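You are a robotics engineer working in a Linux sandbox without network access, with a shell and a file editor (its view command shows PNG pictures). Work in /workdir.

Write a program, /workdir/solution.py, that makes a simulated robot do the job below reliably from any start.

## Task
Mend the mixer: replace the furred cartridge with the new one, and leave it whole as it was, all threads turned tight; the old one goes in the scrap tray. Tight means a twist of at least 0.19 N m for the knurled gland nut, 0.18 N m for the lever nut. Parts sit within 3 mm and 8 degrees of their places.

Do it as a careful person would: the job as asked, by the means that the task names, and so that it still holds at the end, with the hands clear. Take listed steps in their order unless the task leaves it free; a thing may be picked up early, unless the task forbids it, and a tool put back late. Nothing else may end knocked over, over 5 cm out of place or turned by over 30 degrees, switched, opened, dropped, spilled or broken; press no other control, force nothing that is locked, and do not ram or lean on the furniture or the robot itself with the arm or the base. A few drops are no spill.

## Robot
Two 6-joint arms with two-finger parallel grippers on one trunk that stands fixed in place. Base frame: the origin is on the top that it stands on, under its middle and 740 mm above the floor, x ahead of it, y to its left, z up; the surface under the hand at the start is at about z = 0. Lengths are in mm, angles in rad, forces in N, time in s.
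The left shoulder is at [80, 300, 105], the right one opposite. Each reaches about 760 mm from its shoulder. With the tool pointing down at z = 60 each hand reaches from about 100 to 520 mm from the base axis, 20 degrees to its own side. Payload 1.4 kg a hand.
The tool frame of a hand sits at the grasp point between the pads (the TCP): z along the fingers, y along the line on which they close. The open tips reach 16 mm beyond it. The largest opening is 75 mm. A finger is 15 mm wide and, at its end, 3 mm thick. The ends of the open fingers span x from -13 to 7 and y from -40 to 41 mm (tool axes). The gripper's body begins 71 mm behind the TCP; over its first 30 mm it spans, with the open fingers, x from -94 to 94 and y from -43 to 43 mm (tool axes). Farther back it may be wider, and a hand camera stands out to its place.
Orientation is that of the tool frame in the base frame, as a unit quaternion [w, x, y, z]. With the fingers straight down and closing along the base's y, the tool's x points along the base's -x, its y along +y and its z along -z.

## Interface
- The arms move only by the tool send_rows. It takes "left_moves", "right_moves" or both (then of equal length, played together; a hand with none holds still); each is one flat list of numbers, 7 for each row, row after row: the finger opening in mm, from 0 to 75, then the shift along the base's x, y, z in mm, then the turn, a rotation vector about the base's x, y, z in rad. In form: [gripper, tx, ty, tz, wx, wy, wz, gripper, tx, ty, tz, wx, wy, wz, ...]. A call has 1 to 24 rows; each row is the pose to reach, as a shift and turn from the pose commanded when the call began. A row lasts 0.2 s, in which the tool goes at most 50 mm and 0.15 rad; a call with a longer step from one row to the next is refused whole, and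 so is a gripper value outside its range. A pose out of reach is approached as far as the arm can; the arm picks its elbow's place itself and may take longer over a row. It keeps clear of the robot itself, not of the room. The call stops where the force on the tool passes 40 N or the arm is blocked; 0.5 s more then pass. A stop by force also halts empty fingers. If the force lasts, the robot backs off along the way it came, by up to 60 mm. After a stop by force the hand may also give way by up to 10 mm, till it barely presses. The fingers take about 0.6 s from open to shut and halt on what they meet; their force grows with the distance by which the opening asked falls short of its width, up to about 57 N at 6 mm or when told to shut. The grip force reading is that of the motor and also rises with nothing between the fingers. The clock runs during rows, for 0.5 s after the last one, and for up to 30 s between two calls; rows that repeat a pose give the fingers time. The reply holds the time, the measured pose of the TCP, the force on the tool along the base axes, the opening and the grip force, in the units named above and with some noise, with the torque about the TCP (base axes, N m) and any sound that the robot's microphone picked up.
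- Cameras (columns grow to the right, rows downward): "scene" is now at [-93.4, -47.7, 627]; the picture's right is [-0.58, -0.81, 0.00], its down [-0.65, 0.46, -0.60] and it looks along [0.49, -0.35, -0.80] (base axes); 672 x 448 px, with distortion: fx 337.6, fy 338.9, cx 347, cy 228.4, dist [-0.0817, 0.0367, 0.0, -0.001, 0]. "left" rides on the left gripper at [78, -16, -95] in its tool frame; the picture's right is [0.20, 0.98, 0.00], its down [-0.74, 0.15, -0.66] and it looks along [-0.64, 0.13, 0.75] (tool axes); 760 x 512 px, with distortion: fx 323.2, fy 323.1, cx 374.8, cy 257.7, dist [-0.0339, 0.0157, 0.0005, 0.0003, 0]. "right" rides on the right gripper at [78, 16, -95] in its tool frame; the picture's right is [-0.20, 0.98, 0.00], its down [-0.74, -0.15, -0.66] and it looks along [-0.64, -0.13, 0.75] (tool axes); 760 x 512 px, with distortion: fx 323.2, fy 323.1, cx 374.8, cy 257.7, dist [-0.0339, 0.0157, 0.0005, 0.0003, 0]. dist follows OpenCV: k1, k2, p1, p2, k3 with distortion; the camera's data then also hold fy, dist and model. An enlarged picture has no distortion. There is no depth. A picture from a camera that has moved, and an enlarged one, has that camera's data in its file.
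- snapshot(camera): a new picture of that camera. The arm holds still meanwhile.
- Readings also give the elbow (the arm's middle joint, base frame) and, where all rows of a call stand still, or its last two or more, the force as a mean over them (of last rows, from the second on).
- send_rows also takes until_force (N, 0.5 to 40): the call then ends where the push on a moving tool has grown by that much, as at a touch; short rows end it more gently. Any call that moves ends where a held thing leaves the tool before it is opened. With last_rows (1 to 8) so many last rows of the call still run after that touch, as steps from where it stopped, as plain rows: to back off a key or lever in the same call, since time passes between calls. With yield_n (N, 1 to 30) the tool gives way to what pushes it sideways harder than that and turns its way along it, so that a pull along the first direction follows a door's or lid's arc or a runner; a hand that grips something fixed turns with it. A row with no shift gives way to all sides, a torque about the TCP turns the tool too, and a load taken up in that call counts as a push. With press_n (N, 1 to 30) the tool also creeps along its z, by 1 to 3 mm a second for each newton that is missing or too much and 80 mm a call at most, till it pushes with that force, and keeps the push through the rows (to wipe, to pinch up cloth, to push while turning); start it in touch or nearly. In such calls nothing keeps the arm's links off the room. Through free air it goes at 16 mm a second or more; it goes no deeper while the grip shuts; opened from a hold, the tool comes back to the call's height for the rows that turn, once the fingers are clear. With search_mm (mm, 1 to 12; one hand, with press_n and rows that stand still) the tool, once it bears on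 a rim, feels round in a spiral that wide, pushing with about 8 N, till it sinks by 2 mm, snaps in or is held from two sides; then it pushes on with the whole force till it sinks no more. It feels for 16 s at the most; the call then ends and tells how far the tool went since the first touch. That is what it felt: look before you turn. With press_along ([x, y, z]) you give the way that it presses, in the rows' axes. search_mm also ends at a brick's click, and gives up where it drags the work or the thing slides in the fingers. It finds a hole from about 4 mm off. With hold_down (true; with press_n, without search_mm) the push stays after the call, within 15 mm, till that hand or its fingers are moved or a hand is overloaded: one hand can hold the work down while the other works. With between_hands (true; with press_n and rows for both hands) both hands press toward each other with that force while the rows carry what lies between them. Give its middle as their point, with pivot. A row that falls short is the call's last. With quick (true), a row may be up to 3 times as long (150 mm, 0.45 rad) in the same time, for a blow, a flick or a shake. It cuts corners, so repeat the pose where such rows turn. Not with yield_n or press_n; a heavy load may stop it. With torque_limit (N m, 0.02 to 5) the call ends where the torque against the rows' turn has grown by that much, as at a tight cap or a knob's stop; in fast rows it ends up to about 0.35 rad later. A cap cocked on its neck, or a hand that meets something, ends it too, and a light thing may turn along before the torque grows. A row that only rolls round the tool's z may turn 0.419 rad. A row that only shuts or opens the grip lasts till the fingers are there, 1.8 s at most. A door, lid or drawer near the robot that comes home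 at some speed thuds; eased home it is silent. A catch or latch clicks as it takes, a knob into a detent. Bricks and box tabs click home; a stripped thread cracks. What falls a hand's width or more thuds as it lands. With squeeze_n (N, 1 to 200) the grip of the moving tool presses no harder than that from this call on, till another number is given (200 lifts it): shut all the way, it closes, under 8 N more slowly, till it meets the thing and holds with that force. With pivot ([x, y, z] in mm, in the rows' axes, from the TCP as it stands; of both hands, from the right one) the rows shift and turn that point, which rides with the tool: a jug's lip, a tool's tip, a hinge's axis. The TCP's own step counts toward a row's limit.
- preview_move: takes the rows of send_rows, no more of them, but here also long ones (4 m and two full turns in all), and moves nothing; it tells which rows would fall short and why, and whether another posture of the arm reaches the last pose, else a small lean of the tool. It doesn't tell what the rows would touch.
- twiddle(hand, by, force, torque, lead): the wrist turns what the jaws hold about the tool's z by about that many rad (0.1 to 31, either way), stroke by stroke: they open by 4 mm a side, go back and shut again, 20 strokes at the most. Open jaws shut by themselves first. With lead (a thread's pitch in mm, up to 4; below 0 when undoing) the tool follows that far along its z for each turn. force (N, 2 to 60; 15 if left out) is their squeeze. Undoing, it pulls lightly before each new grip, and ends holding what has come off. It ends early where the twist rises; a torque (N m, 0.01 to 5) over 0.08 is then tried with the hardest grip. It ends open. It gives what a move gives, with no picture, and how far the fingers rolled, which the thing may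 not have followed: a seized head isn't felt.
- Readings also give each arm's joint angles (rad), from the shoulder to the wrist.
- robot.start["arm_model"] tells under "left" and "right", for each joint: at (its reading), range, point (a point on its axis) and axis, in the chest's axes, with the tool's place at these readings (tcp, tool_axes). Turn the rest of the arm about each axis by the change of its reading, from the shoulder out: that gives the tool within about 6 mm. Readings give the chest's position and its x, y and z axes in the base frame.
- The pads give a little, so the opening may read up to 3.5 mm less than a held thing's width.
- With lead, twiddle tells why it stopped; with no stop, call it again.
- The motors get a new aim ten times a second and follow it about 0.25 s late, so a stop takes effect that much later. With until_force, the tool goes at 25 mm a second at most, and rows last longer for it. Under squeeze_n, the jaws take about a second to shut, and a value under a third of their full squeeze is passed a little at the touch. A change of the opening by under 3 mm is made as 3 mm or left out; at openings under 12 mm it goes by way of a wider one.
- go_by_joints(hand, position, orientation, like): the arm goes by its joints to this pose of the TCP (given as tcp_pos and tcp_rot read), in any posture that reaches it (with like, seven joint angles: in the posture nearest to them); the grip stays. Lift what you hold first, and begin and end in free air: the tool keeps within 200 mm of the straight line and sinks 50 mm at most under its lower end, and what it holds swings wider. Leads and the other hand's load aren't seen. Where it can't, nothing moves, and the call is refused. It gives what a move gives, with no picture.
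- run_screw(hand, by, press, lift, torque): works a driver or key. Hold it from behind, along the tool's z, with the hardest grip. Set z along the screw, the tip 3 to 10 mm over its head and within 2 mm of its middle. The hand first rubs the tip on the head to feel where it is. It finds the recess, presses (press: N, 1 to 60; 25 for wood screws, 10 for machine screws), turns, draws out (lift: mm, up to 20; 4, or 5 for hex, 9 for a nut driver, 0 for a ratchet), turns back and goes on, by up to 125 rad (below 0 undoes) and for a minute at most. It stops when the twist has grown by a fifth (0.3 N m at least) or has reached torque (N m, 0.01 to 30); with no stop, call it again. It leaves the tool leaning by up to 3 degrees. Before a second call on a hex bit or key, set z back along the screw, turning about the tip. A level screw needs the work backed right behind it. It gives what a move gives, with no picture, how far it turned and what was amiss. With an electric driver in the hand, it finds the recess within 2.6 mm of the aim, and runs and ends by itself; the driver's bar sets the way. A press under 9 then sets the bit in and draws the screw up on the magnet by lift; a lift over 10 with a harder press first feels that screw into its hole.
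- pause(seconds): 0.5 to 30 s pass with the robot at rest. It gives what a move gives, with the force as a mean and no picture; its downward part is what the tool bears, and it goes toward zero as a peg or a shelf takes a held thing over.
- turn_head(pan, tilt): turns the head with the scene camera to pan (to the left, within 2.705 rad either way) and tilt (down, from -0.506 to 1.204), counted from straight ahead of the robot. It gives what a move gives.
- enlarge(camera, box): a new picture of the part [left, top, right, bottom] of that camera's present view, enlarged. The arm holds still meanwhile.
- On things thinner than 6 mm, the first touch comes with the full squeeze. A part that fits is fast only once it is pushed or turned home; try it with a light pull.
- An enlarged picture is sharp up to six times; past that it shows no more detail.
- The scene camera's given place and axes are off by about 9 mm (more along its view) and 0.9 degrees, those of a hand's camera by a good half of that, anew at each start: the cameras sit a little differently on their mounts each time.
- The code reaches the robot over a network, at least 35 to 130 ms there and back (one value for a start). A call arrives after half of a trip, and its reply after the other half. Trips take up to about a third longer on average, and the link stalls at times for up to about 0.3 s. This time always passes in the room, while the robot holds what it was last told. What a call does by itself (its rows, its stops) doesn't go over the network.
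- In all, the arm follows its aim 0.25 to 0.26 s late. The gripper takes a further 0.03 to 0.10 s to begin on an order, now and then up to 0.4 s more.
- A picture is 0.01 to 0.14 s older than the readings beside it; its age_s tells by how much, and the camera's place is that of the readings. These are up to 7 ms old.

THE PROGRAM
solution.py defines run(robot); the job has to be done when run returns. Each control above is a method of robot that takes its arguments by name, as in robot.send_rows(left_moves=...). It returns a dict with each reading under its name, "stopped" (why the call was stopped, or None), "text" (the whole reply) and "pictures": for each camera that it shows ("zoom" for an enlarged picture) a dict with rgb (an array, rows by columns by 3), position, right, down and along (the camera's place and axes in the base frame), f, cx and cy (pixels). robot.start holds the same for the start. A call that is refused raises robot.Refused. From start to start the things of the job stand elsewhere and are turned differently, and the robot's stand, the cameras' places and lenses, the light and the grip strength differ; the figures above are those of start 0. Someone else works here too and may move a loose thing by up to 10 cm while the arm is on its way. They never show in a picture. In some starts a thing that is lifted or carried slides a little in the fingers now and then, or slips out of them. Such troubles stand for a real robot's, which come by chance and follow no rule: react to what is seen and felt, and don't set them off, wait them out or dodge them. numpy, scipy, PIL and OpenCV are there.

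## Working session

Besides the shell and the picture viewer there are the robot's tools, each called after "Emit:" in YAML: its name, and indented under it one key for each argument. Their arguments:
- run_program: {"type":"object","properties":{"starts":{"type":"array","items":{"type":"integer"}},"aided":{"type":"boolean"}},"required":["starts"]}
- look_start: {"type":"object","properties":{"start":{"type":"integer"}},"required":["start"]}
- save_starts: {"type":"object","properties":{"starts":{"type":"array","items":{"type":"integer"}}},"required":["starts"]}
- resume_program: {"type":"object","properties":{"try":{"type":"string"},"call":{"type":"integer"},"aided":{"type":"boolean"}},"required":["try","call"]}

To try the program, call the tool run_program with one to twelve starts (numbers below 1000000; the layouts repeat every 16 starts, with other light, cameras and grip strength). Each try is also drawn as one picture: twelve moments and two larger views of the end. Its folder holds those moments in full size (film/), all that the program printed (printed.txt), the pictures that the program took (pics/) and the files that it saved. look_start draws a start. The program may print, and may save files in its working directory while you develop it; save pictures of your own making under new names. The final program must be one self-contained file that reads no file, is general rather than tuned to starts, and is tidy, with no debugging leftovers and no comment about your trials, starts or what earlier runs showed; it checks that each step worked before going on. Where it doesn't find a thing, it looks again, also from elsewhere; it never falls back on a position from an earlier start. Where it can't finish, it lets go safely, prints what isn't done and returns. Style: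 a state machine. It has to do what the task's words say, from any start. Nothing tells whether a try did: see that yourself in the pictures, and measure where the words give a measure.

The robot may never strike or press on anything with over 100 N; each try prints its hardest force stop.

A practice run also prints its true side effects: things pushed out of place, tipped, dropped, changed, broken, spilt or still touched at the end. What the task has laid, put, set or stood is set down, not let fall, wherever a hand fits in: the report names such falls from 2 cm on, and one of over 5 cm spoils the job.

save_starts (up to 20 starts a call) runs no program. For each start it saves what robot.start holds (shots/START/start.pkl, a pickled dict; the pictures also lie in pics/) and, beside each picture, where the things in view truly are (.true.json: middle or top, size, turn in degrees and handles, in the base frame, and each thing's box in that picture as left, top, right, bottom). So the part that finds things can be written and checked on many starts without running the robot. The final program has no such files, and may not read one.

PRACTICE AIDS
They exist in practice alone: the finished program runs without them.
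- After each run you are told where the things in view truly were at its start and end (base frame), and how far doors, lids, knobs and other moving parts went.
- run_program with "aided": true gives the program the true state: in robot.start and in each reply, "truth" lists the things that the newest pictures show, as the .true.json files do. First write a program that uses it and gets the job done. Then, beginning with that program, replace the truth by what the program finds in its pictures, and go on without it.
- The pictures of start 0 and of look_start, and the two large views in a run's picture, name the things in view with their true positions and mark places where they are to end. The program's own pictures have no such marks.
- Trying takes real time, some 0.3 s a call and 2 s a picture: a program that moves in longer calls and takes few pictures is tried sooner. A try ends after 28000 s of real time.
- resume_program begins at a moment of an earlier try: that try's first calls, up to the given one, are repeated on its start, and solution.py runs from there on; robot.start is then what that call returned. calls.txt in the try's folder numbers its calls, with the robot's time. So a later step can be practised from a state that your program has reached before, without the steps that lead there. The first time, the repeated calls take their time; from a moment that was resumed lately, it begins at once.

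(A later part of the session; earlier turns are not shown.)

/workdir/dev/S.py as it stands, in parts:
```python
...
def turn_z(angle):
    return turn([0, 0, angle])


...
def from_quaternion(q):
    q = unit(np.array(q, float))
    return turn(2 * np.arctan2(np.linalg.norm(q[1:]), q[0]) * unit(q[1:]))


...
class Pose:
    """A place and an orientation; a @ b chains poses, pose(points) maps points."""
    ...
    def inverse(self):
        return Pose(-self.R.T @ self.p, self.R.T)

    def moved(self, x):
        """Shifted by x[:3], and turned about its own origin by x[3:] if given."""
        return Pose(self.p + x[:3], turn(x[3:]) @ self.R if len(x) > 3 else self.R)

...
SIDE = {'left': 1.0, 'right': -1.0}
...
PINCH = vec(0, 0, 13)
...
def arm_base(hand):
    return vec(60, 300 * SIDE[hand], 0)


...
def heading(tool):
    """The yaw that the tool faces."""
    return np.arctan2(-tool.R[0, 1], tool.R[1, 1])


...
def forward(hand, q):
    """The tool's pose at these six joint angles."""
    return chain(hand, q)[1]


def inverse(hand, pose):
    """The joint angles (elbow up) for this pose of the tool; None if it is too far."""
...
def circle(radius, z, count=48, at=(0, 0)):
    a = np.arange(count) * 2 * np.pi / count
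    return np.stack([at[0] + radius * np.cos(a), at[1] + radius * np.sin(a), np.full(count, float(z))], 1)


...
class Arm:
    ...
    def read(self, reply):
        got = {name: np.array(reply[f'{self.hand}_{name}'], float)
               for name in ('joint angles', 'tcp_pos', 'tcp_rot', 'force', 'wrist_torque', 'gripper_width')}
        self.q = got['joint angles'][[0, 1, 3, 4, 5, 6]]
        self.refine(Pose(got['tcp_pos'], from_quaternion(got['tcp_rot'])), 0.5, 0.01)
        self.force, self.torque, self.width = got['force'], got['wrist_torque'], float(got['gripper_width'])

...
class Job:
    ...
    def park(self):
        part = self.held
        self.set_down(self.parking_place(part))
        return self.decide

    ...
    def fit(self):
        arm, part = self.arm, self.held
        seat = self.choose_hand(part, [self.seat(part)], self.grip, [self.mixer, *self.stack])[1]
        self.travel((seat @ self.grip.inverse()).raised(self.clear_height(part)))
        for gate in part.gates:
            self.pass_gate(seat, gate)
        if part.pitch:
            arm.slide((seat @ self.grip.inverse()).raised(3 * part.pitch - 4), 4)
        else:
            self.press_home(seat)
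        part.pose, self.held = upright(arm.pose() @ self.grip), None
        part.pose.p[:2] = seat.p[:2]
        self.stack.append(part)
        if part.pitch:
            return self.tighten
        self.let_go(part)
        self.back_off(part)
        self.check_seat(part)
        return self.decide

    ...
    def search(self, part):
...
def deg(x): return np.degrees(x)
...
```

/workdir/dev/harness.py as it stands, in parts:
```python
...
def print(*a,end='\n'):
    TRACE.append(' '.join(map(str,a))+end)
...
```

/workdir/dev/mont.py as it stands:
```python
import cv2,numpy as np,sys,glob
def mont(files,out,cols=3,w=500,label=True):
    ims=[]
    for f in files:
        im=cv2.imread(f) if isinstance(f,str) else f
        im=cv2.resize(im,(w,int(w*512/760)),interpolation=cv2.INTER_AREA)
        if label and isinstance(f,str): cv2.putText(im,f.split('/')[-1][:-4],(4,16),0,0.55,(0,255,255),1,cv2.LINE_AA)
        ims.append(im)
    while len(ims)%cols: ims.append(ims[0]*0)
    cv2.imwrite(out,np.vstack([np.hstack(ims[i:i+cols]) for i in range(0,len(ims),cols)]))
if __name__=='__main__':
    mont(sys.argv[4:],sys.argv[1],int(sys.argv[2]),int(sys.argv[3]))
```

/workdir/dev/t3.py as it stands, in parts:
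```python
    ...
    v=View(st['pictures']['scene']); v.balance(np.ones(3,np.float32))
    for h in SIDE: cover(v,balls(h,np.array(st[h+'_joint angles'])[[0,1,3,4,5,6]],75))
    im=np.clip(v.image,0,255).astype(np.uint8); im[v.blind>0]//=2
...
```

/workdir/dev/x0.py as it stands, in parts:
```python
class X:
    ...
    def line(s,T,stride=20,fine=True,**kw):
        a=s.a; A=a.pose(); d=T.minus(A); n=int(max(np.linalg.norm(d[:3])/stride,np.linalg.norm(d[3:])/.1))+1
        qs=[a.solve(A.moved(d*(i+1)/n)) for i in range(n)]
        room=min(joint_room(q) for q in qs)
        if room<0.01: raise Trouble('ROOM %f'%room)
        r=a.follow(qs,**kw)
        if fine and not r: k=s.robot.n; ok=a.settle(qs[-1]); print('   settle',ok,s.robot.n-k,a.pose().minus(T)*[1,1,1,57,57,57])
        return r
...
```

View /tmp/m.png

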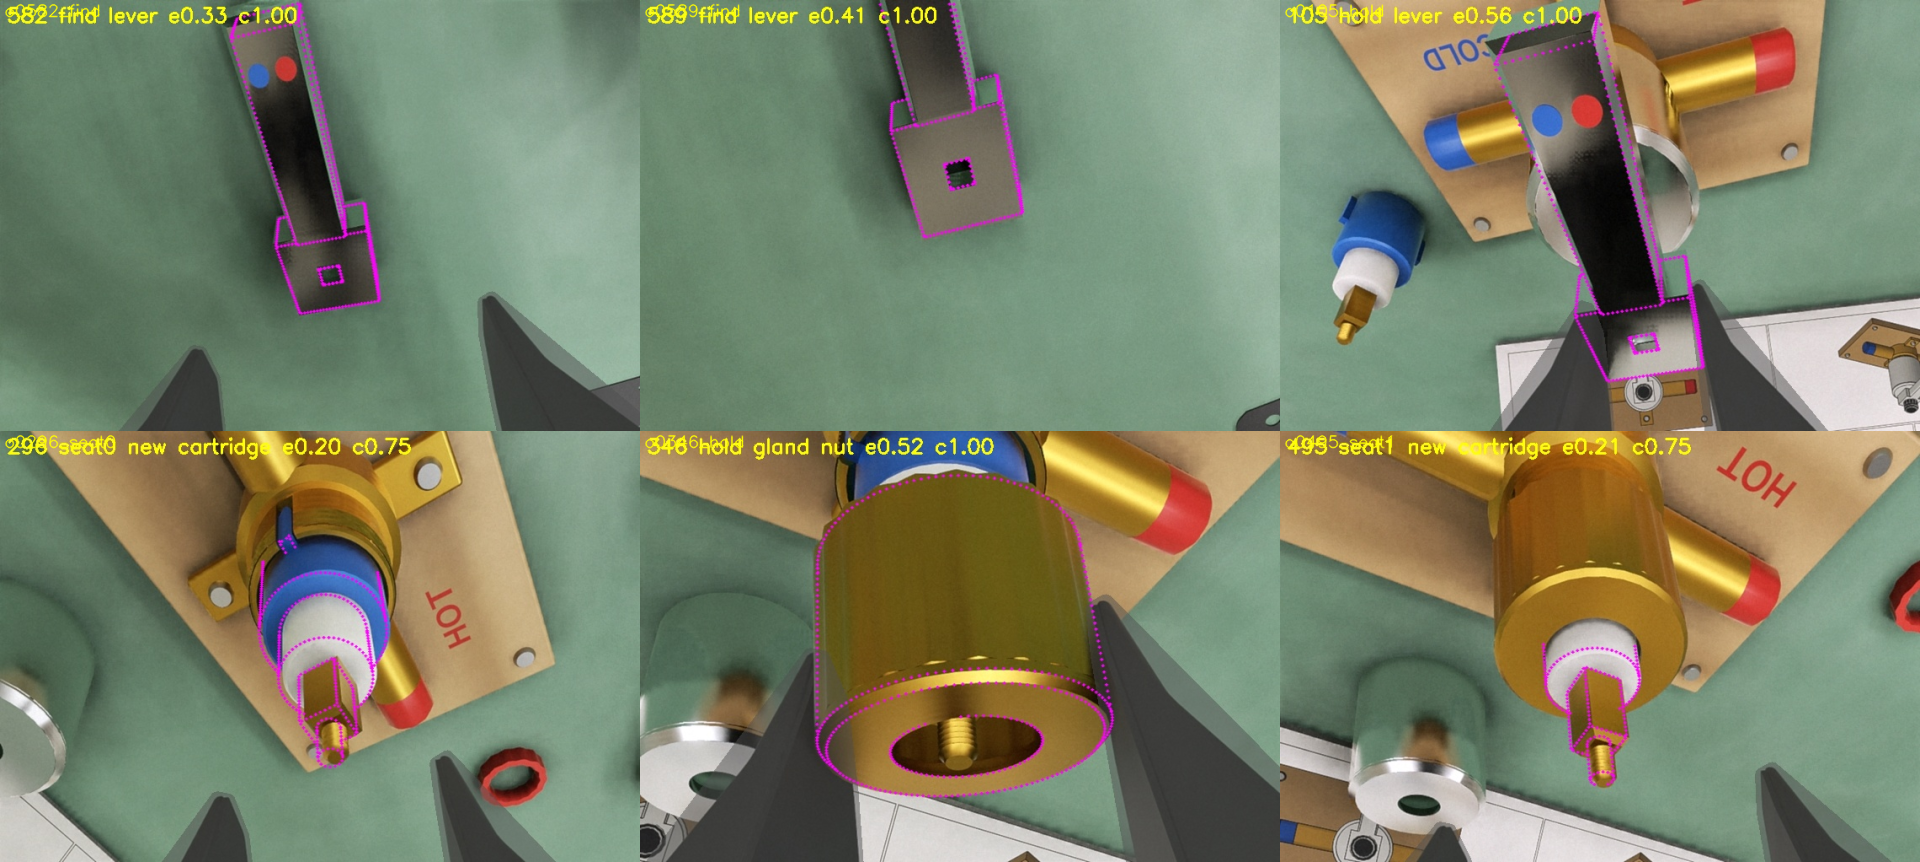

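```bash
cd /workdir && cat > dev/tr.sh <<'E'
#!/bin/sh
# tr.sh run from to
python3 - "$@" <<'P'
import sys,re
a,b=int(sys.argv[2]),int(sys.argv[3]); skip=sys.argv[4] if len(sys.argv)>4 else '^$'; n=0
for l in open('/workdir/runs/%s/trace.txt'%sys.argv[1]):
    m=re.match(r'\s*\[(\d+)\]',l)
    if m: n=int(m.group(1))
    if a<=n<=b and not l.startswith(('  File','    ')) and not re.search(skip,l): print(re.sub(r'  +',' ',l.rstrip())[:260])
P
E
chmod +x dev/tr.sh; dev/tr.sh 024_start4 330 480 'settle|board'; echo; dev/tr.sh 024_start1 10 100 'settle'; echo;  dev/tr.sh 024_start3 230 600 'settle|board|grip'
```

```text
 [330] grip 55 -> 55.1 [ 252.29 -184.62 79.97] F [-1.6 -0.5 -1. ] T [ 0.02 0.04 -0.04]
seat white ring [-0.39 -0.6 0.15 0.01 0.03 0.21] 0.97 spindle [-0.26 -0.16 -0.3 0.08 -0.01 -0.48] 0.57
[333] 0s == fetch ['whi']
 [335] find gland nut True [ 373. -117.64 -0.03] yaw 91.1 e0.59 c1.00 TRUE d[ 0.04 -0.6 -0.53] yaw 0.0 tilt 0
 [337] find gland nut True [ 373.1 -118.78 -0.3 ] yaw 91.1 e0.63 c1.00 TRUE d[ 0.11 -1.66 -0.8 ] yaw 0.0 tilt 0
 [339] find gland nut True [ 372.31 -117.81 -0.27] yaw 91.1 e0.63 c1.00 TRUE d[-0.66 -0.78 -0.77] yaw 0.0 tilt 0
 [346] grip 0 -> 49.0 [ 373.88 -117.21 22.34] F [1.6 0. 1.2] T [ 0.06 0.03 -0.01]
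 [348] hold gland nut moved [ 0.05 -0.19 0.35 -0.08 -0.44 0. ] e0.64 w49.0 TRUE d[-0.02 -0.33 0.1 ] yaw 0.0 tilt 2
[348] 0s == fit gland nut ['whi']
 [352] hold gland nut moved [0. 0. 0. 0. 0. 0.] e0.28 w49.0 TRUE d[ 4.97 2.72 -2.25] yaw 0.0 tilt 20
gate 12 0 25.3 [ 8.14 4.88 0. 1.84 -2.99 -0.13] [-0.8 -1.2 21.6]
 [362] hold gland nut moved [0. 0. 0. 0. 0. 0.] e0.19 w49.0 TRUE d[ 5.54 3.9 -2.49] yaw -0.0 tilt 21
gate 12 1 24.7 [ 8.16 4.13 0. 1.63 -3.02 -0.09] [ 0.4 -0.9 21.5]
 [372] hold gland nut moved [0. 0. 0. 0. 0. 0.] e0.15 w49.0 TRUE d[ 6.14 3.08 -2.46] yaw -0.0 tilt 21
gate 12 2 25.0 [ 7.35 5.03 0. 1.67 -2.7 0.08] [-0.6 -1.8 20.8]
 [382] hold gland nut moved [0. 0. 0. 0. 0. 0.] e0.22 w49.0 TRUE d[ 5.35 3.45 -2.45] yaw -0.0 tilt 21
gate 12 3 25.5 [ 8.11 4.72 0. 1.86 -3.06 -0.1 ] [ 1.2 -2.3 23.9]
 [392] hold gland nut moved [0. 0. 0. 0. 0. 0.] e0.26 w49.0 TRUE d[ 6.25 2.94 -2.52] yaw -0.0 tilt 21
gate 12 4 24.9 [ 8.92 5.28 0. 1.9 -3.28 0.2 ] [-0.6 -1.1 22.4]
 [402] hold gland nut moved [0. 0. 0. 0. 0. 0.] e0.17 w49.0 TRUE d[ 6.52 3.12 -2.56] yaw -0.0 tilt 21
gate 12 5 24.3 [ 8.92 5.28 0. 1.86 -3.03 -0.07] [-0.5 -0.1 22.5]
 [412] hold gland nut moved [0. 0. 0. 0. 0. 0.] e0.17 w49.0 TRUE d[ 5.31 3.37 -2.51] yaw -0.0 tilt 21
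gate 12 6 24.8 [ 7.02 4.23 0. 1.78 -2.95 0.18] [-1.3 -0.5 22.9]
 [422] hold gland nut moved [0. 0. 0. 0. 0. 0.] e0.23 w49.0 TRUE d[ 6.25 3.44 -2.5 ] yaw -0.0 tilt 21
gate 12 7 25.3 [ 7.58 3.87 0. 1.65 -2.85 -0.17] [-0.2 -0.4 22.9]
 [432] hold gland nut moved [0. 0. 0. 0. 0. 0.] e0.20 w49.0 TRUE d[ 5.55 2.9 -2.57] yaw 0.0 tilt 21
gate 12 8 24.6 [ 8.69 3.88 0. 1.51 -2.99 -0.11] [ 0.3 -1. 22.5]
 [442] hold gland nut moved [0. 0. 0. 0. 0. 0.] e0.17 w49.0 TRUE d[ 6.26 2.89 -2.55] yaw 0.0 tilt 21
gate 12 9 24.2 [ 9.4 6.04 0. 1.89 -3.09 -0. ] [ 0.4 -0.5 22.3]
 [452] hold gland nut moved [0. 0. 0. 0. 0. 0.] e0.18 w49.0 TRUE d[ 6.48 2.97 -2.8 ] yaw -0.0 tilt 21
gate 12 10 25.2 [ 9.41 6.35 0. 2.21 -3.36 0.12] [-0.5 0.8 22.5]
 [462] hold gland nut moved [0. 0. 0. 0. 0. 0.] e0.27 w49.0 TRUE d[ 5.19 3.43 -2.4 ] yaw 0.0 tilt 21
gate 12 11 25.1 [ 8.2 5.66 0. 1.96 -3.06 0.01] [-0.5 -0.1 22.7]
[469] 700s EXC Trouble('the gland nut does not go on') ['fit', 'pass_gate'] 1634
Traceback (most recent call last):
<run_path>.Trouble: the gland nut does not go on


 [10] board True [ 0.33 0.39 -0.5 0.01 0.24 -0.07]
 [12] board True [ 0.3 1.02 -0.41 0.06 0.19 -0.09]
[12] 0s == survey ['lev']
[19] 0s == undo ['lev']
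 [21] board True [-0.19 -0.28 0.62 -0.09 0.01 -0.04]
 [25] board True [ 0.83 0.49 -0.34 0.03 -0.05 0.06]
 [32] grip 0 -> 24.5 [362.44 131.95 122.3 ] F [-0.8 -0.4 0.8] T [ 0.06 -0.05 0.02]
 [35] grip 46 -> 45.5 [360.5 134.28 122.4 ] F [-2.2 1.2 -1.4] T [-0.01 -0.02 -0.03]
 [38] grip 0 -> 24.8 [360.97 133.34 124.24] F [-1.6 1.7 -0.4] T [0.06 0.11 0. ]
 [42] grip 46 -> 45.7 [359.08 131.19 124.67] F [ 1.7 -0.7 0.6] T [0.04 0.01 0.01]
 [47] grip 0 -> 25.0 [361.33 133.84 123.97] F [0.1 0.7 0.8] T [-0.09 -0.14 -0.02]
 [51] grip 46 -> 46.1 [358.62 130.2 124.17] F [-0.8 0.2 -0.3] T [0.01 0.02 0.06]
 [55] grip 0 -> 24.7 [360.92 133.08 124.74] F [-0.7 1.1 0.6] T [-0.05 0.03 -0.06]
 [59] grip 46 -> 45.7 [358.87 131.05 124.77] F [ 0.4 -1.2 1.5] T [0.02 0. 0.04]
 [62] grip 0 -> 25.0 [361.25 133.61 124.94] F [-1. 0.3 0.3] T [ 0.03 -0.03 -0.04]
 [66] grip 46 -> 46.1 [358.59 130.87 125.13] F [ 0.3 -0.1 -0.6] T [-0.02 -0.01 0. ]
 [70] grip 0 -> 24.7 [361.13 133.41 124.88] F [ 1.9 -0.9 1.7] T [ 0. 0.07 -0.03]
 [74] grip 46 -> 45.7 [358.71 130.92 125.22] F [-0.9 0.6 -0.3] T [-0.02 0.01 0.01]
 [80] grip 0 -> 24.8 [361.22 133.74 125.97] F [-0.3 1.1 -1. ] T [-0.15 -0.18 0.03]
 [84] grip 46 -> 45.9 [362.68 131.37 129.79] F [-0.2 0.6 -0.2] T [0.01 0.03 0.03]
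 [88] grip 0 -> 26.6 [362.8 132.43 127.48] F [0.3 0. 0.2] T [ 0.03 -0.01 0.02]
 [91] stopped in row 4 (left hand): the held thing left the tool; the commanded pose is now the measured one
[91] 174s EXC Trouble('stopped in row 4 (left hand): the held thing left the tool; the commanded pose is now the measured one') ['undo', 'draw', 'slide', 'follow', 'send'] 910
Traceback (most recent call last):
<run_path>.Trouble: stopped in row 4 (left hand): the held thing left the tool; the commanded pose is now the measured one


 [231] hold furred cartridge moved [ 0.29 0.11 -0.06 -0.46 -0.15 1.19] e0.47 w22.8 TRUE d[ 0.23 -0.21 -0.05] yaw 0.0 tilt 1
[231] 0s == scrap furred cartridge []
 [233] hold furred cartridge moved [-0.64 0.01 0.62 -0.22 -0.41 0.32] e0.49 w22.8 TRUE d[-5.49 -8.42 -1.38] yaw -0.4 tilt 1
[238] 428s == fetch []
 [240] find new cartridge True [ 454.26 -193.72 -1.82] yaw 117.9 e0.62 c0.75 TRUE d[-2.19 -5.65 -2.32] yaw -0.2 tilt 0
 [242] find new cartridge True [ 454.36 -194.98 -2.57] yaw 117.4 e0.64 c0.75 TRUE d[-2.07 -7.07 -3.07] yaw -0.7 tilt 0
 [244] find new cartridge True [ 454.39 -195.26 -2.31] yaw 117.5 e0.61 c0.75 TRUE d[-2.36 -7.24 -2.81] yaw -0.6 tilt 0
 [252] hold new cartridge moved [ 0.04 0.18 1.13 0.22 -0.2 -0.09] e0.54 w22.8 TRUE d[-2.1 -5.43 -1.88] yaw 0.2 tilt 1
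[252] 0s == fit new cartridge []
 [256] hold new cartridge moved [-0.1 0.02 0.1 0.06 0.21 -0.27] e0.57 w22.8 TRUE d[-0.68 -0.14 -0.97] yaw -0.3 tilt 0
gate 22 0 17.9 [-0.28 -0.5 0. 0.05 0.01 -0.27] [-0.4 -0.1 0.5]
gate 13 0 7.3 [-0.5 -0.6 0. 0.05 0.15 0.04] [0.2 1.5 1.4]
press 4 0.1 [-0.89 0.26 0. 0.04 -0.09 -0.03] [1.1 1.7 5.9]
seat new cartridge [ -0.15 -0.54 -0.22 -0.26 0.3 179.05] 0.68 spindle [ -0.22 -0.53 0.05 -0.21 0.05 179.07] 0.69
[277] 0s == fetch ['new']
 [279] find white ring True [ 396.44 -265.64 -2.13] yaw 4.4 e0.94 c1.00 TRUE d[-3.02 -6.81 -2.13] yaw 0.0 tilt 0
 [281] find white ring True [ 396.28 -262.58 -2.22] yaw 4.4 e0.96 c1.00 TRUE d[-3.2 -3.74 -2.22] yaw -0.0 tilt 0
 [284] find white ring True [ 396.41 -264.87 -2.63] yaw 4.4 e0.96 c1.00 TRUE d[-3.07 -6.03 -2.63] yaw -0.0 tilt 0
 [289] hold white ring moved [ 3.46 -0.17 -0.92 -0.17 -1.74 0. ] e0.61 w34.0 TRUE d[ 0.11 -3.83 -3.79] yaw -0.0 tilt 0
[289] 0s == fit white ring ['new']
 [293] hold white ring moved [-1.4 0.12 1.24 -0.11 0.45 0. ] e0.73 w34.0 TRUE d[ 0.36 0.59 -1.4 ] yaw 0.0 tilt 2
gate 20 0 15.4 [ 1.27 -0.73 0. 0.02 -0.46 -0.09] [-1.2 0.2 1.6]
press 4 -1.0 [-0.18 1.32 -0. 0.31 -0.24 0.1 ] [0.5 0.7 3.6]
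seat white ring [-0.61 -0.2 -0.1 -0.05 0.07 0.29] 0.96 spindle [ -0.22 -0.46 0.02 0.23 -0.01 -178.99] 0.60
[306] 0s == fetch ['whi']
 [308] find gland nut True [ 83.08 -95.95 4.18] yaw -152.0 e0.61 c1.00 TRUE d[-5.09 7.43 3.68] yaw -0.0 tilt 0
 [310] find gland nut True [ 83.48 -95.73 3.39] yaw -152.0 e0.62 c1.00 TRUE d[-4.6 7.54 2.88] yaw -0.0 tilt 0
 [312] find gland nut True [ 83.34 -95.83 3.09] yaw -152.0 e0.62 c1.00 TRUE d[-4.73 7.48 2.59] yaw 0.0 tilt 0
 [317] hold gland nut moved [ 0.88 -0.05 1.07 -0.4 -0.9 -0. ] e0.62 w49.4 TRUE d[-5.58 7.02 3.55] yaw 0.0 tilt 0
[317] 0s == fit gland nut ['whi']
 [321] hold gland nut moved [-0.63 -0.02 0.1 0.31 8.25 0.02] e0.57 w49.3 TRUE d[ 0.21 -0.15 -0.97] yaw 0.0 tilt 8
gate 12 0 7.1 [ 0.18 -0.58 0. 0.02 0.05 -0.09] [-1. -0.2 0.9]
[329] 542s == tighten ['gla']
seat gland nut [ -0.35 0.26 -0.18 -0.36 -0.18 125.58] 0.58 spindle [ -0.87 -0.54 -0.02 -0.32 0. 178.72] 0.54
[463] 0s == fetch ['gla']
 [465] find red ring True [ 275.6 -287.92 -1.71] yaw -44.1 e0.57 c1.00 TRUE d[-3.9 -2.8 -2.21] yaw -0.0 tilt 0
 [467] find red ring True [ 276.39 -288.05 -2.57] yaw -44.1 e0.63 c1.00 TRUE d[-3.1 -2.93 -3.07] yaw 0.0 tilt 0
 [469] find red ring True [ 275.96 -287.32 -2.38] yaw -44.1 e0.69 c1.00 TRUE d[-3.54 -2.2 -2.88] yaw -0.0 tilt 0
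 [478] hold red ring moved [ 0.36 -0.06 0.32 -0.01 0.15 0. ] e0.67 w32.9 TRUE d[-2.67 -1.51 -2.51] yaw 0.0 tilt 0
[478] 0s == fit red ring ['gla']
 [482] hold red ring moved [ 0.04 -0. -0.02 -0.05 0.08 0. ] e0.64 w32.9 TRUE d[ 0.06 0.57 -1.26] yaw 0.0 tilt 1
gate 9 0 7.4 [-0.98 -0.21 0. 0.09 0.2 0.08] [3.7 0.8 6.4]
 [492] hold red ring moved [-0.15 0.02 0.09 -0.04 -0.14 0. ] e0.63 w32.9 TRUE d[-0.42 1.11 -1.07] yaw -0.0 tilt 0
gate 9 1 4.2 [ 0.32 0.66 0. 0.09 -0.14 -0.02] [-0.4 0. 0.5]
press 4 -1.0 [ 0.96 -0.14 -0. 0.07 -0.12 -0.08] [-0.2 1.6 5.4]
seat red ring [-0.4 -0.57 -1.25 -0.05 0.08 -0.22] 0.61 spindle [ -0.95 -0.76 -0.06 -0.34 -0.07 178.21] 0.61
[505] 0s == fetch ['red']
 [507] find chrome sleeve True [242.41 35.17 2.79] yaw 26.0 e0.74 c1.00 TRUE d[-0.45 3.07 2.78] yaw 0.0 tilt 0
 [509] find chrome sleeve True [243.59 34.27 1.89] yaw 26.0 e0.76 c1.00 TRUE d[0.78 2.13 1.89] yaw -0.0 tilt 0
 [513] find chrome sleeve True [243.74 33.7 1.78] yaw 26.0 e0.79 c1.00 TRUE d[0.82 1.62 1.78] yaw 0.0 tilt 0
 [522] hold chrome sleeve moved [ 0.3 0.16 0.86 -0.01 -0.78 0. ] e0.75 w55.8 TRUE d[0.42 2.35 2.81] yaw 0.0 tilt 1
[522] 0s == fit chrome sleeve ['red']
 [526] hold chrome sleeve moved [-0.04 0.04 -0. 0.09 0.04 -0. ] e0.81 w55.8 TRUE d[-1.32 -1.53 0.45] yaw 0.0 tilt 1
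gate 45 0 41.0 [-0.38 0.82 0. 0.14 0.06 -0.02] [0.6 0.1 1.7]
gate 18 0 13.8 [-0.12 -0.34 0. 0.12 0.08 -0.1 ] [0.1 0.2 1.4]
press 4 0.7 [-1.2 0.95 0. 0.05 0.2 0.17] [1.9 0.8 5.5]
press 8 0.4 [-0.49 -0.34 0. 0.05 0.21 -0.1 ] [ 0. 2.5 11.5]
seat chrome sleeve [-0.66 -0.61 0.87 0.05 -0.24 0.34] 0.77 spindle [ -1.01 -0.73 -0.05 -0.34 -0.07 177.91] 0.68
[546] 0s == fetch ['chr']
 [548] find lever False [160.99 63.25 2.59] yaw 74.5 e0.43 c1.00 TRUE d[-2.75 7.59 3.72] yaw 0.4 tilt 3
 [550] find lever False [161.11 66.43 -0.51] yaw 75.9 e0.33 c1.00 TRUE d[0.42 9.91 0.5 ] yaw 1.8 tilt 3
 [551] find lever False [ 32.96 223. 0.19] yaw -82.4 e0.06 c0.25 TRUE d[-116.42 213.3 0.5 ] yaw -156.5 tilt 3
 [552] find lever False [146.11 2.04 -0.03] yaw -94.3 e0.10 c0.58 TRUE d[1.97 8.48 0.5 ] yaw -168.4 tilt 3
 [553] find lever False [246.62 -39.85 0. ] yaw -165.4 e0.09 c1.00 TRUE d[119.93 -70.28 0.5 ] yaw 120.4 tilt 3
 [555] find lever True [160.39 62.07 3.44] yaw 75.4 e0.50 c1.00 TRUE d[-1.54 5.92 3.9 ] yaw 1.2 tilt 3
 [557] find lever False [159.71 61.53 3.38] yaw 75.4 e0.39 c1.00 TRUE d[-1.54 5.92 3.9 ] yaw 1.2 tilt 3
[557] 0s EXC Trouble('the lever is not where it was') ['fetch', 'approach'] 1563
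Traceback (most recent call last):
<run_path>.Trouble: the lever is not where it was
```

```bash
cd /workdir/runs/024_start4 && ls o*hold* | tail -16 | tr '\n' ' '; python3 ../../dev/mont.py /tmp/m.png 4 480 $(ls o*hold* | tail -14 | head -8)
```

```text
o0305_hold.jpg o0309_hold.jpg o0319_hold.jpg o0348_hold.jpg o0352_hold.jpg o0362_hold.jpg o0372_hold.jpg o0382_hold.jpg o0392_hold.jpg o0402_hold.jpg o0412_hold.jpg o0422_hold.jpg o0432_hold.jpg o0442_hold.jpg o0452_hold.jpg o0462_hold.jpg 
```

View /tmp/m.png

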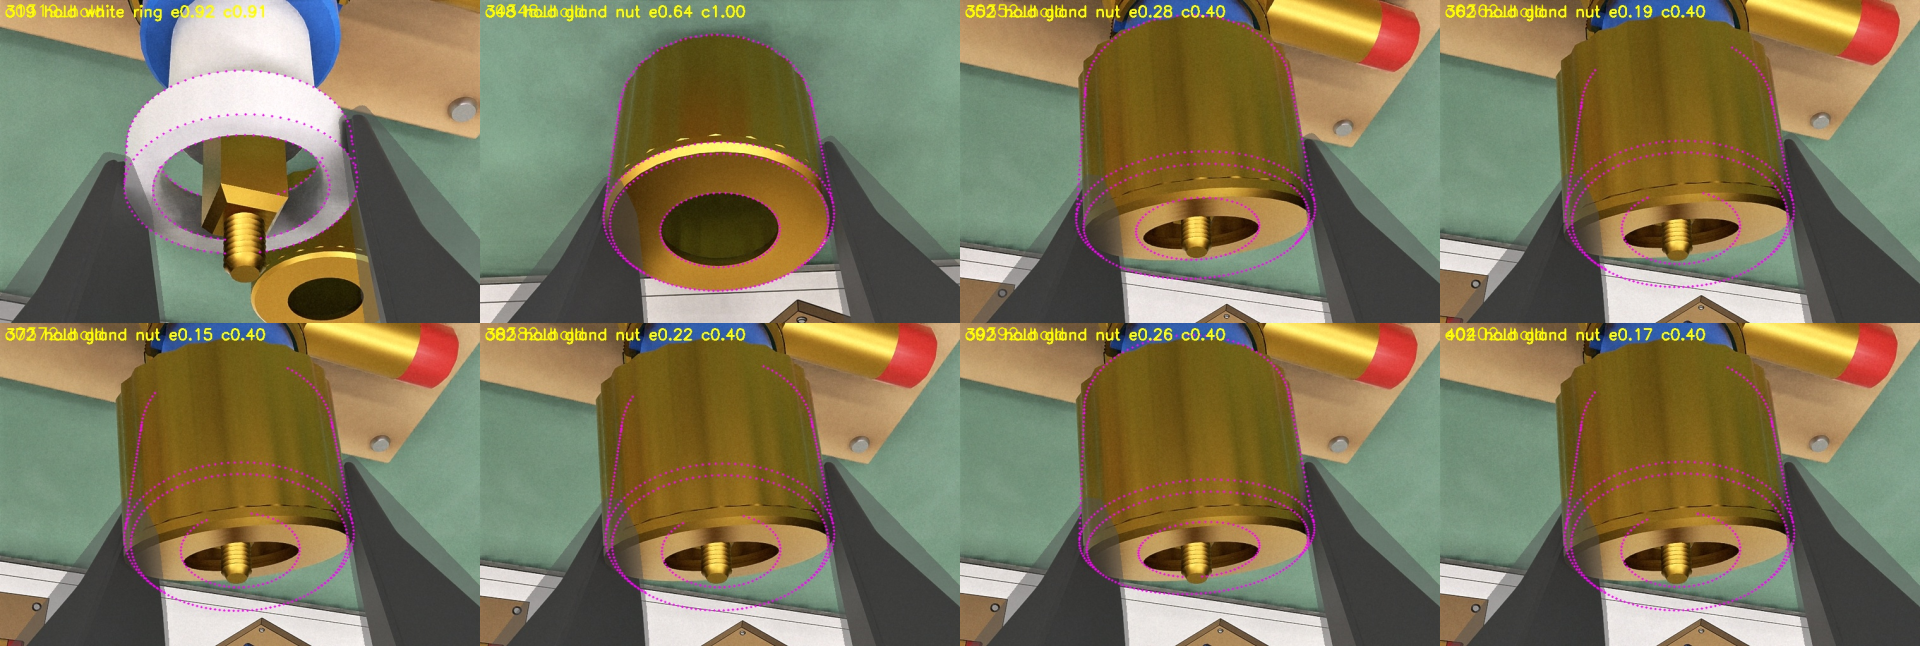

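```bash
cd /workdir && cat > dev/lg.py <<'E'
import sys; sys.path.insert(0,'dev')
from S import *
from builtins import print
def load(run): return pickle.load(open('runs/%s/log.pkl'%run,'rb'))
if __name__=='__main__':
  for n,name,kw,d,st in load(sys.argv[1])[int(sys.argv[2]):int(sys.argv[3])+1]:
    h=[h for h in SIDE if h+'_moves' in kw]
    if not h: print(n,name); continue
    h=h[0]; P=Pose(d[h+'_tcp_pos'],from_quaternion(d[h+'_tcp_rot'])); y=heading(P)
    print(n,'%.1f'%d['clock'],len(kw[h+'_moves'])//7,P(PINCH),'yaw %.1f'%deg(y),deg(P.R[:2,2]@turn_z(y)[:2,:2]),'F',np.array(d[h+'_force']),'T',np.array(d[h+'_wrist_torque']),d[h+'_gripper_width'],'<'.join(s for s in st if s not in('call','new','send','f'))[:40])
E
python3 dev/lg.py 024_start10 341 356; python3 dev/lg.py 024_start3 316 331;python3 dev/lg.py 024_start4 347 354; python3 dev/lg.py 024_start1 74 92
```

```text
341 563.1 5 [ 392.32 -335.56   39.17] yaw -7.2 [ 9.1  -0.91] F [-0.2  0.6 -3.7] T [ 0.02 -0.02  0.02] 49.2 follow<slide<fetch<run<run<<module>
342 enlarge
343 566.8 14 [ 256.17 -131.45  152.09] yaw 40.8 [9.75 0.03] F [3.4 1.2 1.4] T [-0.04  0.01  0.  ] 49.2 follow<travel<fit<run<run<<module>
344 570.0 12 [ 260.95 -127.94   95.09] yaw 40.0 [11.96 -0.46] F [ 1.6  1.  11.6] T [-0.08  0.17  0.04] 49.0 follow<slide<pass_gate<fit<run<run
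345 snapshot
346 enlarge
347 571.9 5 [ 254.46 -133.89   78.43] yaw 40.2 [23.37 -0.07] F [-1.6 -2.4 -3.1] T [ 0.01 -0.06  0.  ] 49.0 settle<pass_gate<fit<run<run
348 573.1 3 [ 256.87 -132.41   79.17] yaw 40.1 [22.75 -0.17] F [ 1.4  1.1 -1.5] T [0.01 0.02 0.02] 49.0 settle<pass_gate<fit<run<run
349 574.3 3 [ 256.8  -132.74   82.63] yaw 40.0 [23.39 -0.27] F [ 0.8 -1.1 -0.8] T [ 0.02  0.01 -0.01] 49.0 settle<pass_gate<fit<run<run
350 575.5 3 [ 255.76 -133.79   79.64] yaw 40.0 [22.45 -0.39] F [ 0.7 -0.9 -1.7] T [-0.03  0.04  0.  ] 49.0 settle<pass_gate<fit<run<run
351 576.6 3 [ 255.56 -133.84   80.46] yaw 40.1 [22.61 -0.23] F [ 0.7  0.3 -1.1] T [0.01 0.01 0.  ] 49.0 settle<pass_gate<fit<run<run
352 578.4 6 [ 257.68 -131.72   75.1 ] yaw 40.2 [23.07 -0.53] F [ 0.3 -0.7  2.9] T [-0.05  0.03  0.01] 49.0 follow<slide<pass_gate<fit<run<run
353 580.0 5 [ 257.51 -130.79   71.01] yaw 40.1 [23.2   0.12] F [-0.7  0.3  7.3] T [-0.03 -0.08  0.01] 49.0 follow<slide<fit<run<run<<module>
354 581.6 5 [ 257.65 -131.71   71.38] yaw 25.0 [23.86 -0.44] F [-0.8 -1.6 -0.9] T [ 0.07 -0.02  0.02] 49.0 follow<roll<tighten<run<run<<module>
355 583.2 5 [ 257.43 -132.79   71.12] yaw 9.8 [24.19 -0.59] F [-2.4 -3.  -1.7] T [ 0.46 -0.07  0.08] 49.0 follow<roll<tighten<run<run<<module>
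356 584.8 5 [ 257.83 -133.4    71.96] yaw -5.7 [24.56 -0.65] F [-1.3 -5.2 -1.3] T [ 0.65 -0.08  0.04] 49.0 follow<roll<tighten<run<run<<module>
316 523.6 5 [ 90.62 -97.61  48.5 ] yaw 118.2 [17.25 -0.36] F [ 0.2  0.1 -2.8] T [0.01 0.   0.03] 49.4 follow<slide<fetch<run<run<<module>
317 enlarge
318 528.2 19 [ 302.06 -125.77  154.71] yaw 36.3 [17.3   0.05] F [-3.9 -1.3 -3.4] T [ 0.04 -0.02  0.06] 49.4 follow<travel<fit<run<run<<module>
319 531.2 12 [ 301.55 -125.41   85.99] yaw 36.8 [17.09  0.4 ] F [-0.2  0.4  1.2] T [-0.05  0.04 -0.05] 49.3 follow<slide<pass_gate<fit<run<run
320 snapshot
321 enlarge
322 532.9 4 [ 301.   -127.73   85.72] yaw 36.2 [25.14 -0.  ] F [-2.3 -2.1 -2.2] T [ 0.03 -0.01  0.05] 49.3 settle<pass_gate<fit<run<run
323 534.0 3 [ 301.45 -126.44   82.86] yaw 36.4 [24.57  0.27] F [-0.7 -2.  -2.2] T [ 0.    0.01 -0.01] 49.3 settle<pass_gate<fit<run<run
324 535.2 3 [ 304.14 -124.91   85.5 ] yaw 36.5 [24.97  0.11] F [-0.1  0.9 -1.5] T [ 0.04 -0.01  0.04] 49.3 settle<pass_gate<fit<run<run
325 536.4 3 [ 303.82 -125.02   85.49] yaw 36.4 [24.88  0.17] F [ 0.  -0.2 -1.1] T [ 0.01 -0.03  0.02] 49.3 settle<pass_gate<fit<run<run
326 537.5 3 [ 302.6  -126.13   85.08] yaw 36.4 [24.76  0.2 ] F [ 0.1  0.4 -0.9] T [-0.04 -0.06  0.03] 49.3 settle<pass_gate<fit<run<run
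327 538.7 3 [ 302.5  -125.93   84.98] yaw 36.4 [24.76  0.2 ] F [-1.1 -0.7 -1.6] T [ 0.03 -0.01  0.  ] 49.3 settle<pass_gate<fit<run<run
328 540.5 6 [ 302.36 -127.18   75.95] yaw 36.2 [24.52  0.2 ] F [-1.  -0.2  0.9] T [-0.02  0.06 -0.05] 49.3 follow<slide<pass_gate<fit<run<run
329 542.0 5 [ 301.75 -125.46   74.05] yaw 36.6 [24.54  0.12] F [-2.  -1.   6.1] T [0.03 0.11 0.08] 49.3 follow<slide<fit<run<run<<module>
330 543.6 5 [ 301.43 -125.42   74.26] yaw 22.1 [24.57  0.42] F [-0.9 -2.3 -0.6] T [-0.05  0.04  0.03] 49.3 follow<roll<tighten<run<run<<module>
331 545.2 5 [ 300.98 -125.34   74.25] yaw 7.5 [24.46  0.6 ] F [-2.6 -2.4 -1.2] T [ 0.18 -0.13  0.03] 49.3 follow<roll<tighten<run<run<<module>
347 555.7 5 [ 369.96 -118.81   38.86] yaw 8.3 [ 8.92 -1.78] F [ 0.4  1.3 -3.1] T [ 0.    0.   -0.01] 49.0 follow<slide<fetch<run<run<<module>
348 enlarge
349 558.8 11 [ 254.48 -183.17  153.46] yaw 32.1 [ 9.05 -0.35] F [4.1 1.1 0.7] T [-0.03 -0.02  0.01] 49.0 follow<travel<fit<run<run<<module>
350 561.7 12 [ 261.81 -178.96   94.97] yaw 31.4 [11.55 -0.64] F [ 1.9 -0.1 12. ] T [-0.04  0.17  0.03] 49.0 follow<slide<pass_gate<fit<run<run
351 snapshot
352 enlarge
353 563.3 3 [ 261.9  -178.73   95.07] yaw 31.5 [11.58 -0.53] F [ 1.  -0.4  8.8] T [-0.04  0.1  -0.02] 49.0 settle<pass_gate<fit<run<run
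354 564.5 3 [ 262.23 -179.04   95.07] yaw 32.0 [11.65 -0.73] F [ 0.3  0.9 10.3] T [-0.04  0.1   0.02] 49.0 settle<pass_gate<fit<run<run
74 138.6 1 [350.   116.3  126.83] yaw 63.1 [10.66 -0.51] F [-0.9  0.6 -0.3] T [-0.02  0.01  0.01] 45.7 grip<let_go<regrip<undo<run
75 142.6 17 [352.42 118.83 129.76] yaw -127.7 [11.31  1.04] F [-3.3  2.9 -2.1] T [-0.04 -0.03 -0.02] 45.7 follow<roll<regrip<undo<run<run
76 143.8 3 [352.08 119.3  125.86] yaw -126.4 [11.43  0.11] F [-0.6  0.8 -0.3] T [ 0.01 -0.01 -0.01] 45.7 settle<roll<regrip<undo<run
77 144.9 3 [352.53 119.17 126.56] yaw -126.4 [11.43  0.36] F [ 0.7 -0.4 -0.3] T [0.03 0.05 0.  ] 45.7 settle<roll<regrip<undo<run
78 146.1 3 [352.76 119.55 127.26] yaw -126.4 [11.38  0.51] F [ 1.5 -0.4  0.6] T [0.01 0.   0.01] 45.7 settle<roll<regrip<undo<run
79 147.3 3 [352.26 118.96 127.36] yaw -126.6 [11.37  0.52] F [ 2.1 -0.5  0. ] T [ 0.04  0.02 -0.02] 45.7 settle<roll<regrip<undo<run
80 148.7 1 [351.61 119.69 127.36] yaw -126.4 [11.38  0.26] F [-0.3  1.1 -1. ] T [-0.15 -0.18  0.03] 24.8 grip<close_on<regrip<undo<run
81 152.9 18 [349.35 119.57 128.15] yaw -31.4 [11.15 -0.07] F [ 2.9 -2.3  2.6] T [-0.01  0.06 -0.01] 24.8 follow<roll<undo<run<run<<module>
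82 157.1 18 [353.89 117.43 130.95] yaw 63.3 [11.15 -1.23] F [-3.9  1.9 -2.7] T [-0.07 -0.01  0.02] 24.8 follow<roll<undo<run<run<<module>
83 157.9 1 [353.69 116.53 131.25] yaw 63.0 [11.16 -1.21] F [-1.   1.7 -1.1] T [ 0.    0.04 -0.01] 24.8 bear<let_go<regrip<undo<run<run
84 158.8 1 [354.12 116.89 131.45] yaw 63.2 [11.04 -1.42] F [-0.2  0.6 -0.2] T [0.01 0.03 0.03] 45.9 grip<let_go<regrip<undo<run
85 162.8 17 [351.79 118.31 130.96] yaw -127.6 [11.42  0.99] F [-2.   3.2 -2. ] T [-0.01 -0.03 -0.02] 45.9 follow<roll<regrip<undo<run<run
86 164.0 3 [351.46 118.6  129.87] yaw -126.6 [11.58  0.68] F [-0.8  0.8 -0.4] T [-0.03  0.03  0.  ] 45.9 settle<roll<regrip<undo<run
87 165.2 3 [352.79 117.89 128.77] yaw -126.6 [11.53  0.83] F [-1.4  0.2 -0.6] T [0.01 0.   0.02] 45.9 settle<roll<regrip<undo<run
88 166.6 1 [352.98 118.05 128.87] yaw -126.6 [11.68  0.88] F [0.3 0.  0.2] T [ 0.03 -0.01  0.02] 26.6 grip<close_on<regrip<undo<run
89 170.8 18 [352.39 118.12 128.89] yaw -28.6 [11.96  0.11] F [ 3.  -1.6  1.3] T [ 0.02  0.04 -0.04] 26.6 follow<roll<undo<run<run<<module>
90 172.2 4 [352.32 118.32 135.19] yaw -28.5 [12.07  0.13] F [-3.   1.2 -1.1] T [-0.02 -0.01 -0.05] 26.6 follow<slide<draw<undo<run<run
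91 174.2 4 [352.69 117.97 144.91] yaw -28.5 [12.44  0.1 ] F [-0.3 -0.1 -0.3] T [ 0.01  0.02 -0.02] 0.0 follow<slide<draw<undo<run<run
92 snapshot
```

```bash
cd /workdir && cat > dev/fr.py <<'E'
import sys; sys.path.insert(0,'dev')
from lg import *
def sends(run):
    L=load(run); aim={}; q={}; out=[]
    for n,name,kw,d,st in L:
        for h in SIDE:
            if h+'_joint angles' not in d: continue
            qq=np.array(d[h+'_joint angles'])[[0,1,3,4,5,6]]; s=inverse(h,Pose(d[h+'_tcp_pos'],from_quaternion(d[h+'_tcp_rot'])))
            qq=(qq+s)/2 if s is not None else qq
            if n==0: aim[h]=qq
            if h+'_moves' in kw:
                rows=np.array(kw[h+'_moves']).reshape(-1,7); P=forward(h,aim[h]); A=np.array([inverse(h,P.moved(r[1:])) for r in rows])
                out.append(dict(n=n,h=h,a0=aim[h],A=A,q0=q[h],q=qq,st=st,w=d[h+'_gripper_width'],o=rows[-1,0],F=d[h+'_force'],T=d[h+'_wrist_torque'],t=d['clock']))
                aim[h]=qq if d['stopped'] else A[-1]
            q[h]=qq
    return out
if __name__=='__main__':
    import matplotlib; matplotlib.use('Agg'); import matplotlib.pyplot as plt
    runs=sys.argv[1:]; fig,ax=plt.subplots(len(runs),6,figsize=(20,3.6*len(runs)))
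    for i,run in enumerate(runs):
        S_=[s for s in sends(run) if 'follow' in s['st'] and not {'set_down','press_home','draw','pass_gate','fit'}&set(s['st']) and not('roll' in s['st'] and s['o']==0)]
        for j in range(6):
            X=[]
            for s in S_:
                if len(s['A'])<5: continue
                v=s['A'][-1][j]-s['A'][-5][j]
                if abs(s['q'][j]-s['q0'][j])<.01: continue
                P=forward(s['h'],s['q']); X.append((np.linalg.norm((P.p-arm_base(s['h']))[:2]),1e3*(s['A'][-1][j]-s['q'][j]),v))
            X=np.array(X); ax[i,j].scatter(X[:,0],X[:,1],c=np.tanh(X[:,2]*20),cmap='coolwarm',s=14); ax[i,j].grid(); ax[i,j].set_title('%s J%d'%(run,j+1))
    plt.tight_layout(); plt.savefig('/tmp/m.png',dpi=90)
E
python3 dev/fr.py 024_start10 024_start3 024_start4
```

```text
Traceback (most recent call last):
  File "/workdir/dev/fr.py", line 18, in <module>
    import matplotlib; matplotlib.use('Agg'); import matplotlib.pyplot as plt
    ^^^^^^^^^^^^^^^^^
ModuleNotFoundError: No module named 'matplotlib'
```

View /tmp/m.png

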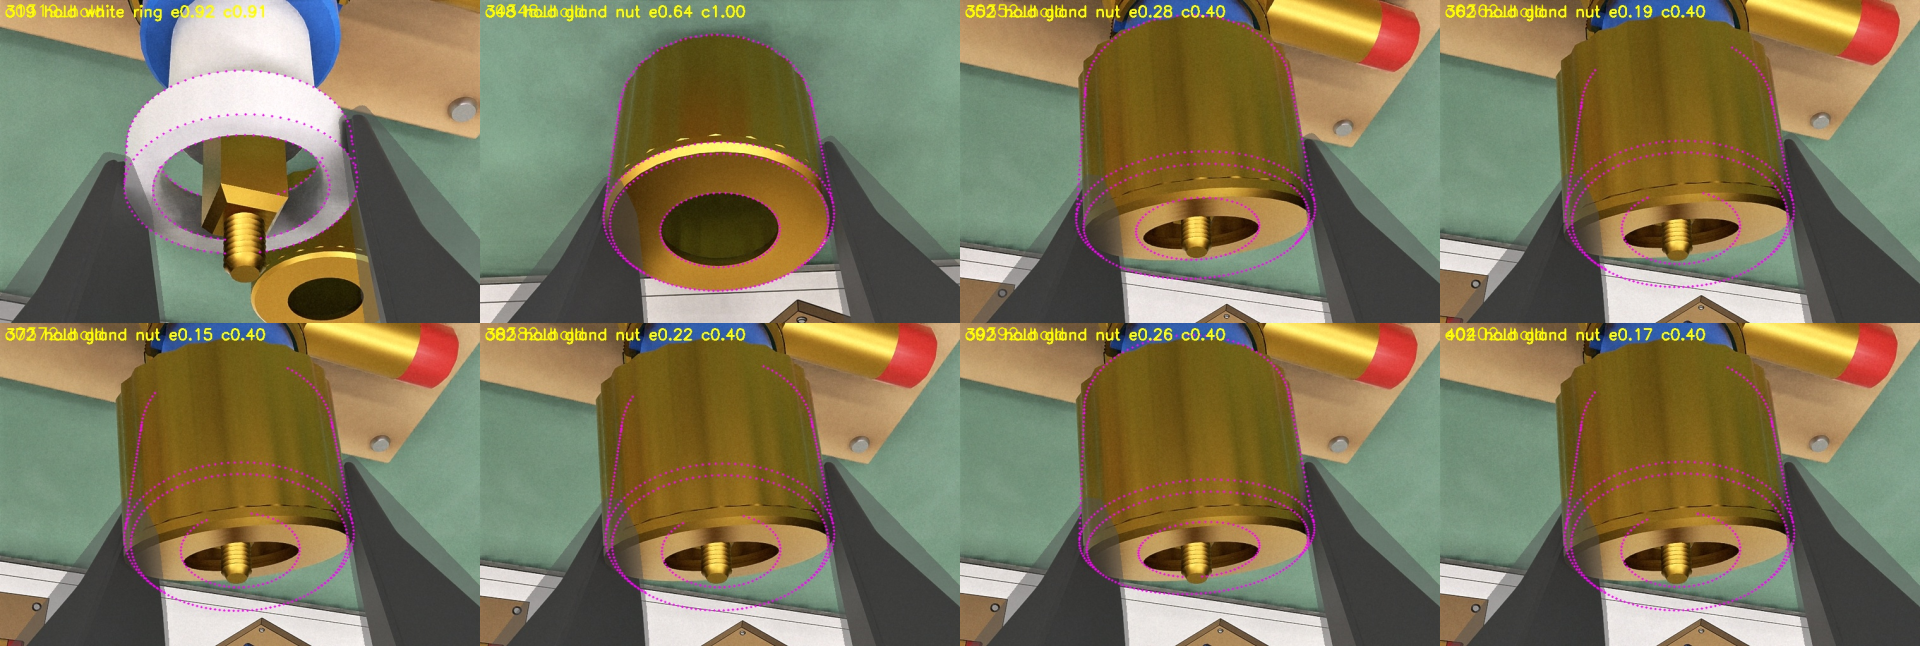

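```bash
cd /workdir && cat > dev/plot.py <<'E'
import cv2,numpy as np
def panel(series,title='',xl=None,yl=None,size=(330,250)):
    W,H=size; im=np.full((H,W,3),255,np.uint8)
    series=[s for s in series if len(s[0])]
    if not series: return im
    xs=np.concatenate([s[0] for s in series]); ys=np.concatenate([s[1] for s in series])
    xl=xl or (xs.min()-1e-9,xs.max()+1e-9); yl=yl or (ys.min()-1e-9,ys.max()+1e-9)
    f=lambda x,y:(int(35+(x-xl[0])/(xl[1]-xl[0])*(W-42)),int(H-18-(y-yl[0])/(yl[1]-yl[0])*(H-36)))
    def ticks(l):
        r=(l[1]-l[0])/5; e=10**np.floor(np.log10(r)); st=min([1,2,5,10],key=lambda m:abs(np.log(m*e/r)))*e
        return np.arange(np.ceil(l[0]/st),np.floor(l[1]/st)+1)*st
    for t in ticks(xl): cv2.line(im,f(t,yl[0]),f(t,yl[1]),(225,)*3); cv2.putText(im,'%g'%round(t,4),(f(t,0)[0]-8,H-4),0,.35,(0,0,0))
    for t in ticks(yl): cv2.line(im,f(xl[0],t),f(xl[1],t),(225,)*3 if abs(t)>1e-9 else (150,)*3); cv2.putText(im,'%g'%round(t,4),(1,f(0,t)[1]+4),0,.35,(0,0,0))
    C=[(0,0,220),(220,80,0),(0,150,0),(0,160,230),(160,0,160),(0,0,0),(160,160,0),(120,120,255)]
    for i,s in enumerate(series):
        P=[f(x,y) for x,y in zip(s[0],s[1])]
        for p in P: cv2.circle(im,p,2,C[i%8],-1)
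        if len(s)>2: cv2.polylines(im,[np.int32(P)],False,C[i%8])
    cv2.putText(im,title,(40,12),0,.42,(0,0,0)); return im
def grid(ps,cols,out='/tmp/m.png'):
    while len(ps)%cols: ps.append(ps[0]*0+255)
    cv2.imwrite(out,np.vstack([np.hstack(ps[i:i+cols]) for i in range(0,len(ps),cols)]))
E
python3 - <<'E'
s=open('dev/fr.py').read()
s=s[:s.index("if __name__")]+'''if __name__=='__main__':
    from plot import *
    runs=sys.argv[1:]; ps=[]
    for i,run in enumerate(runs):
        S_=[s for s in sends(run) if 'follow' in s['st'] and not {'set_down','press_home','draw','pass_gate','fit'}&set(s['st']) and not('roll' in s['st'] and s['o']==0)]
        for j in range(6):
            X=[]
            for s in S_:
                if len(s['A'])<5: continue
                v=s['A'][-1][j]-s['A'][-5][j]
                if abs(s['q'][j]-s['q0'][j])<.01: continue
                P=forward(s['h'],s['q']); X.append((np.linalg.norm((P.p-arm_base(s['h']))[:2]),1e3*(s['A'][-1][j]-s['q'][j]),v,'travel' in s['st']))
            X=np.array(X); ps.append(panel([X[m][:,:2].T for m in ((X[:,2]>0)&(X[:,3]>0),(X[:,2]<0)&(X[:,3]>0),(X[:,2]<0)&(X[:,3]==0),(X[:,2]>0)&(X[:,3]==0))],'%s J%d'%(run,j+1),yl=(-30,30)))
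    grid(ps,6)
'''
open('dev/fr.py','w').write(s)
E
python3 dev/fr.py 024_start10 024_start3 024_start4
```

```text
(no output)
```

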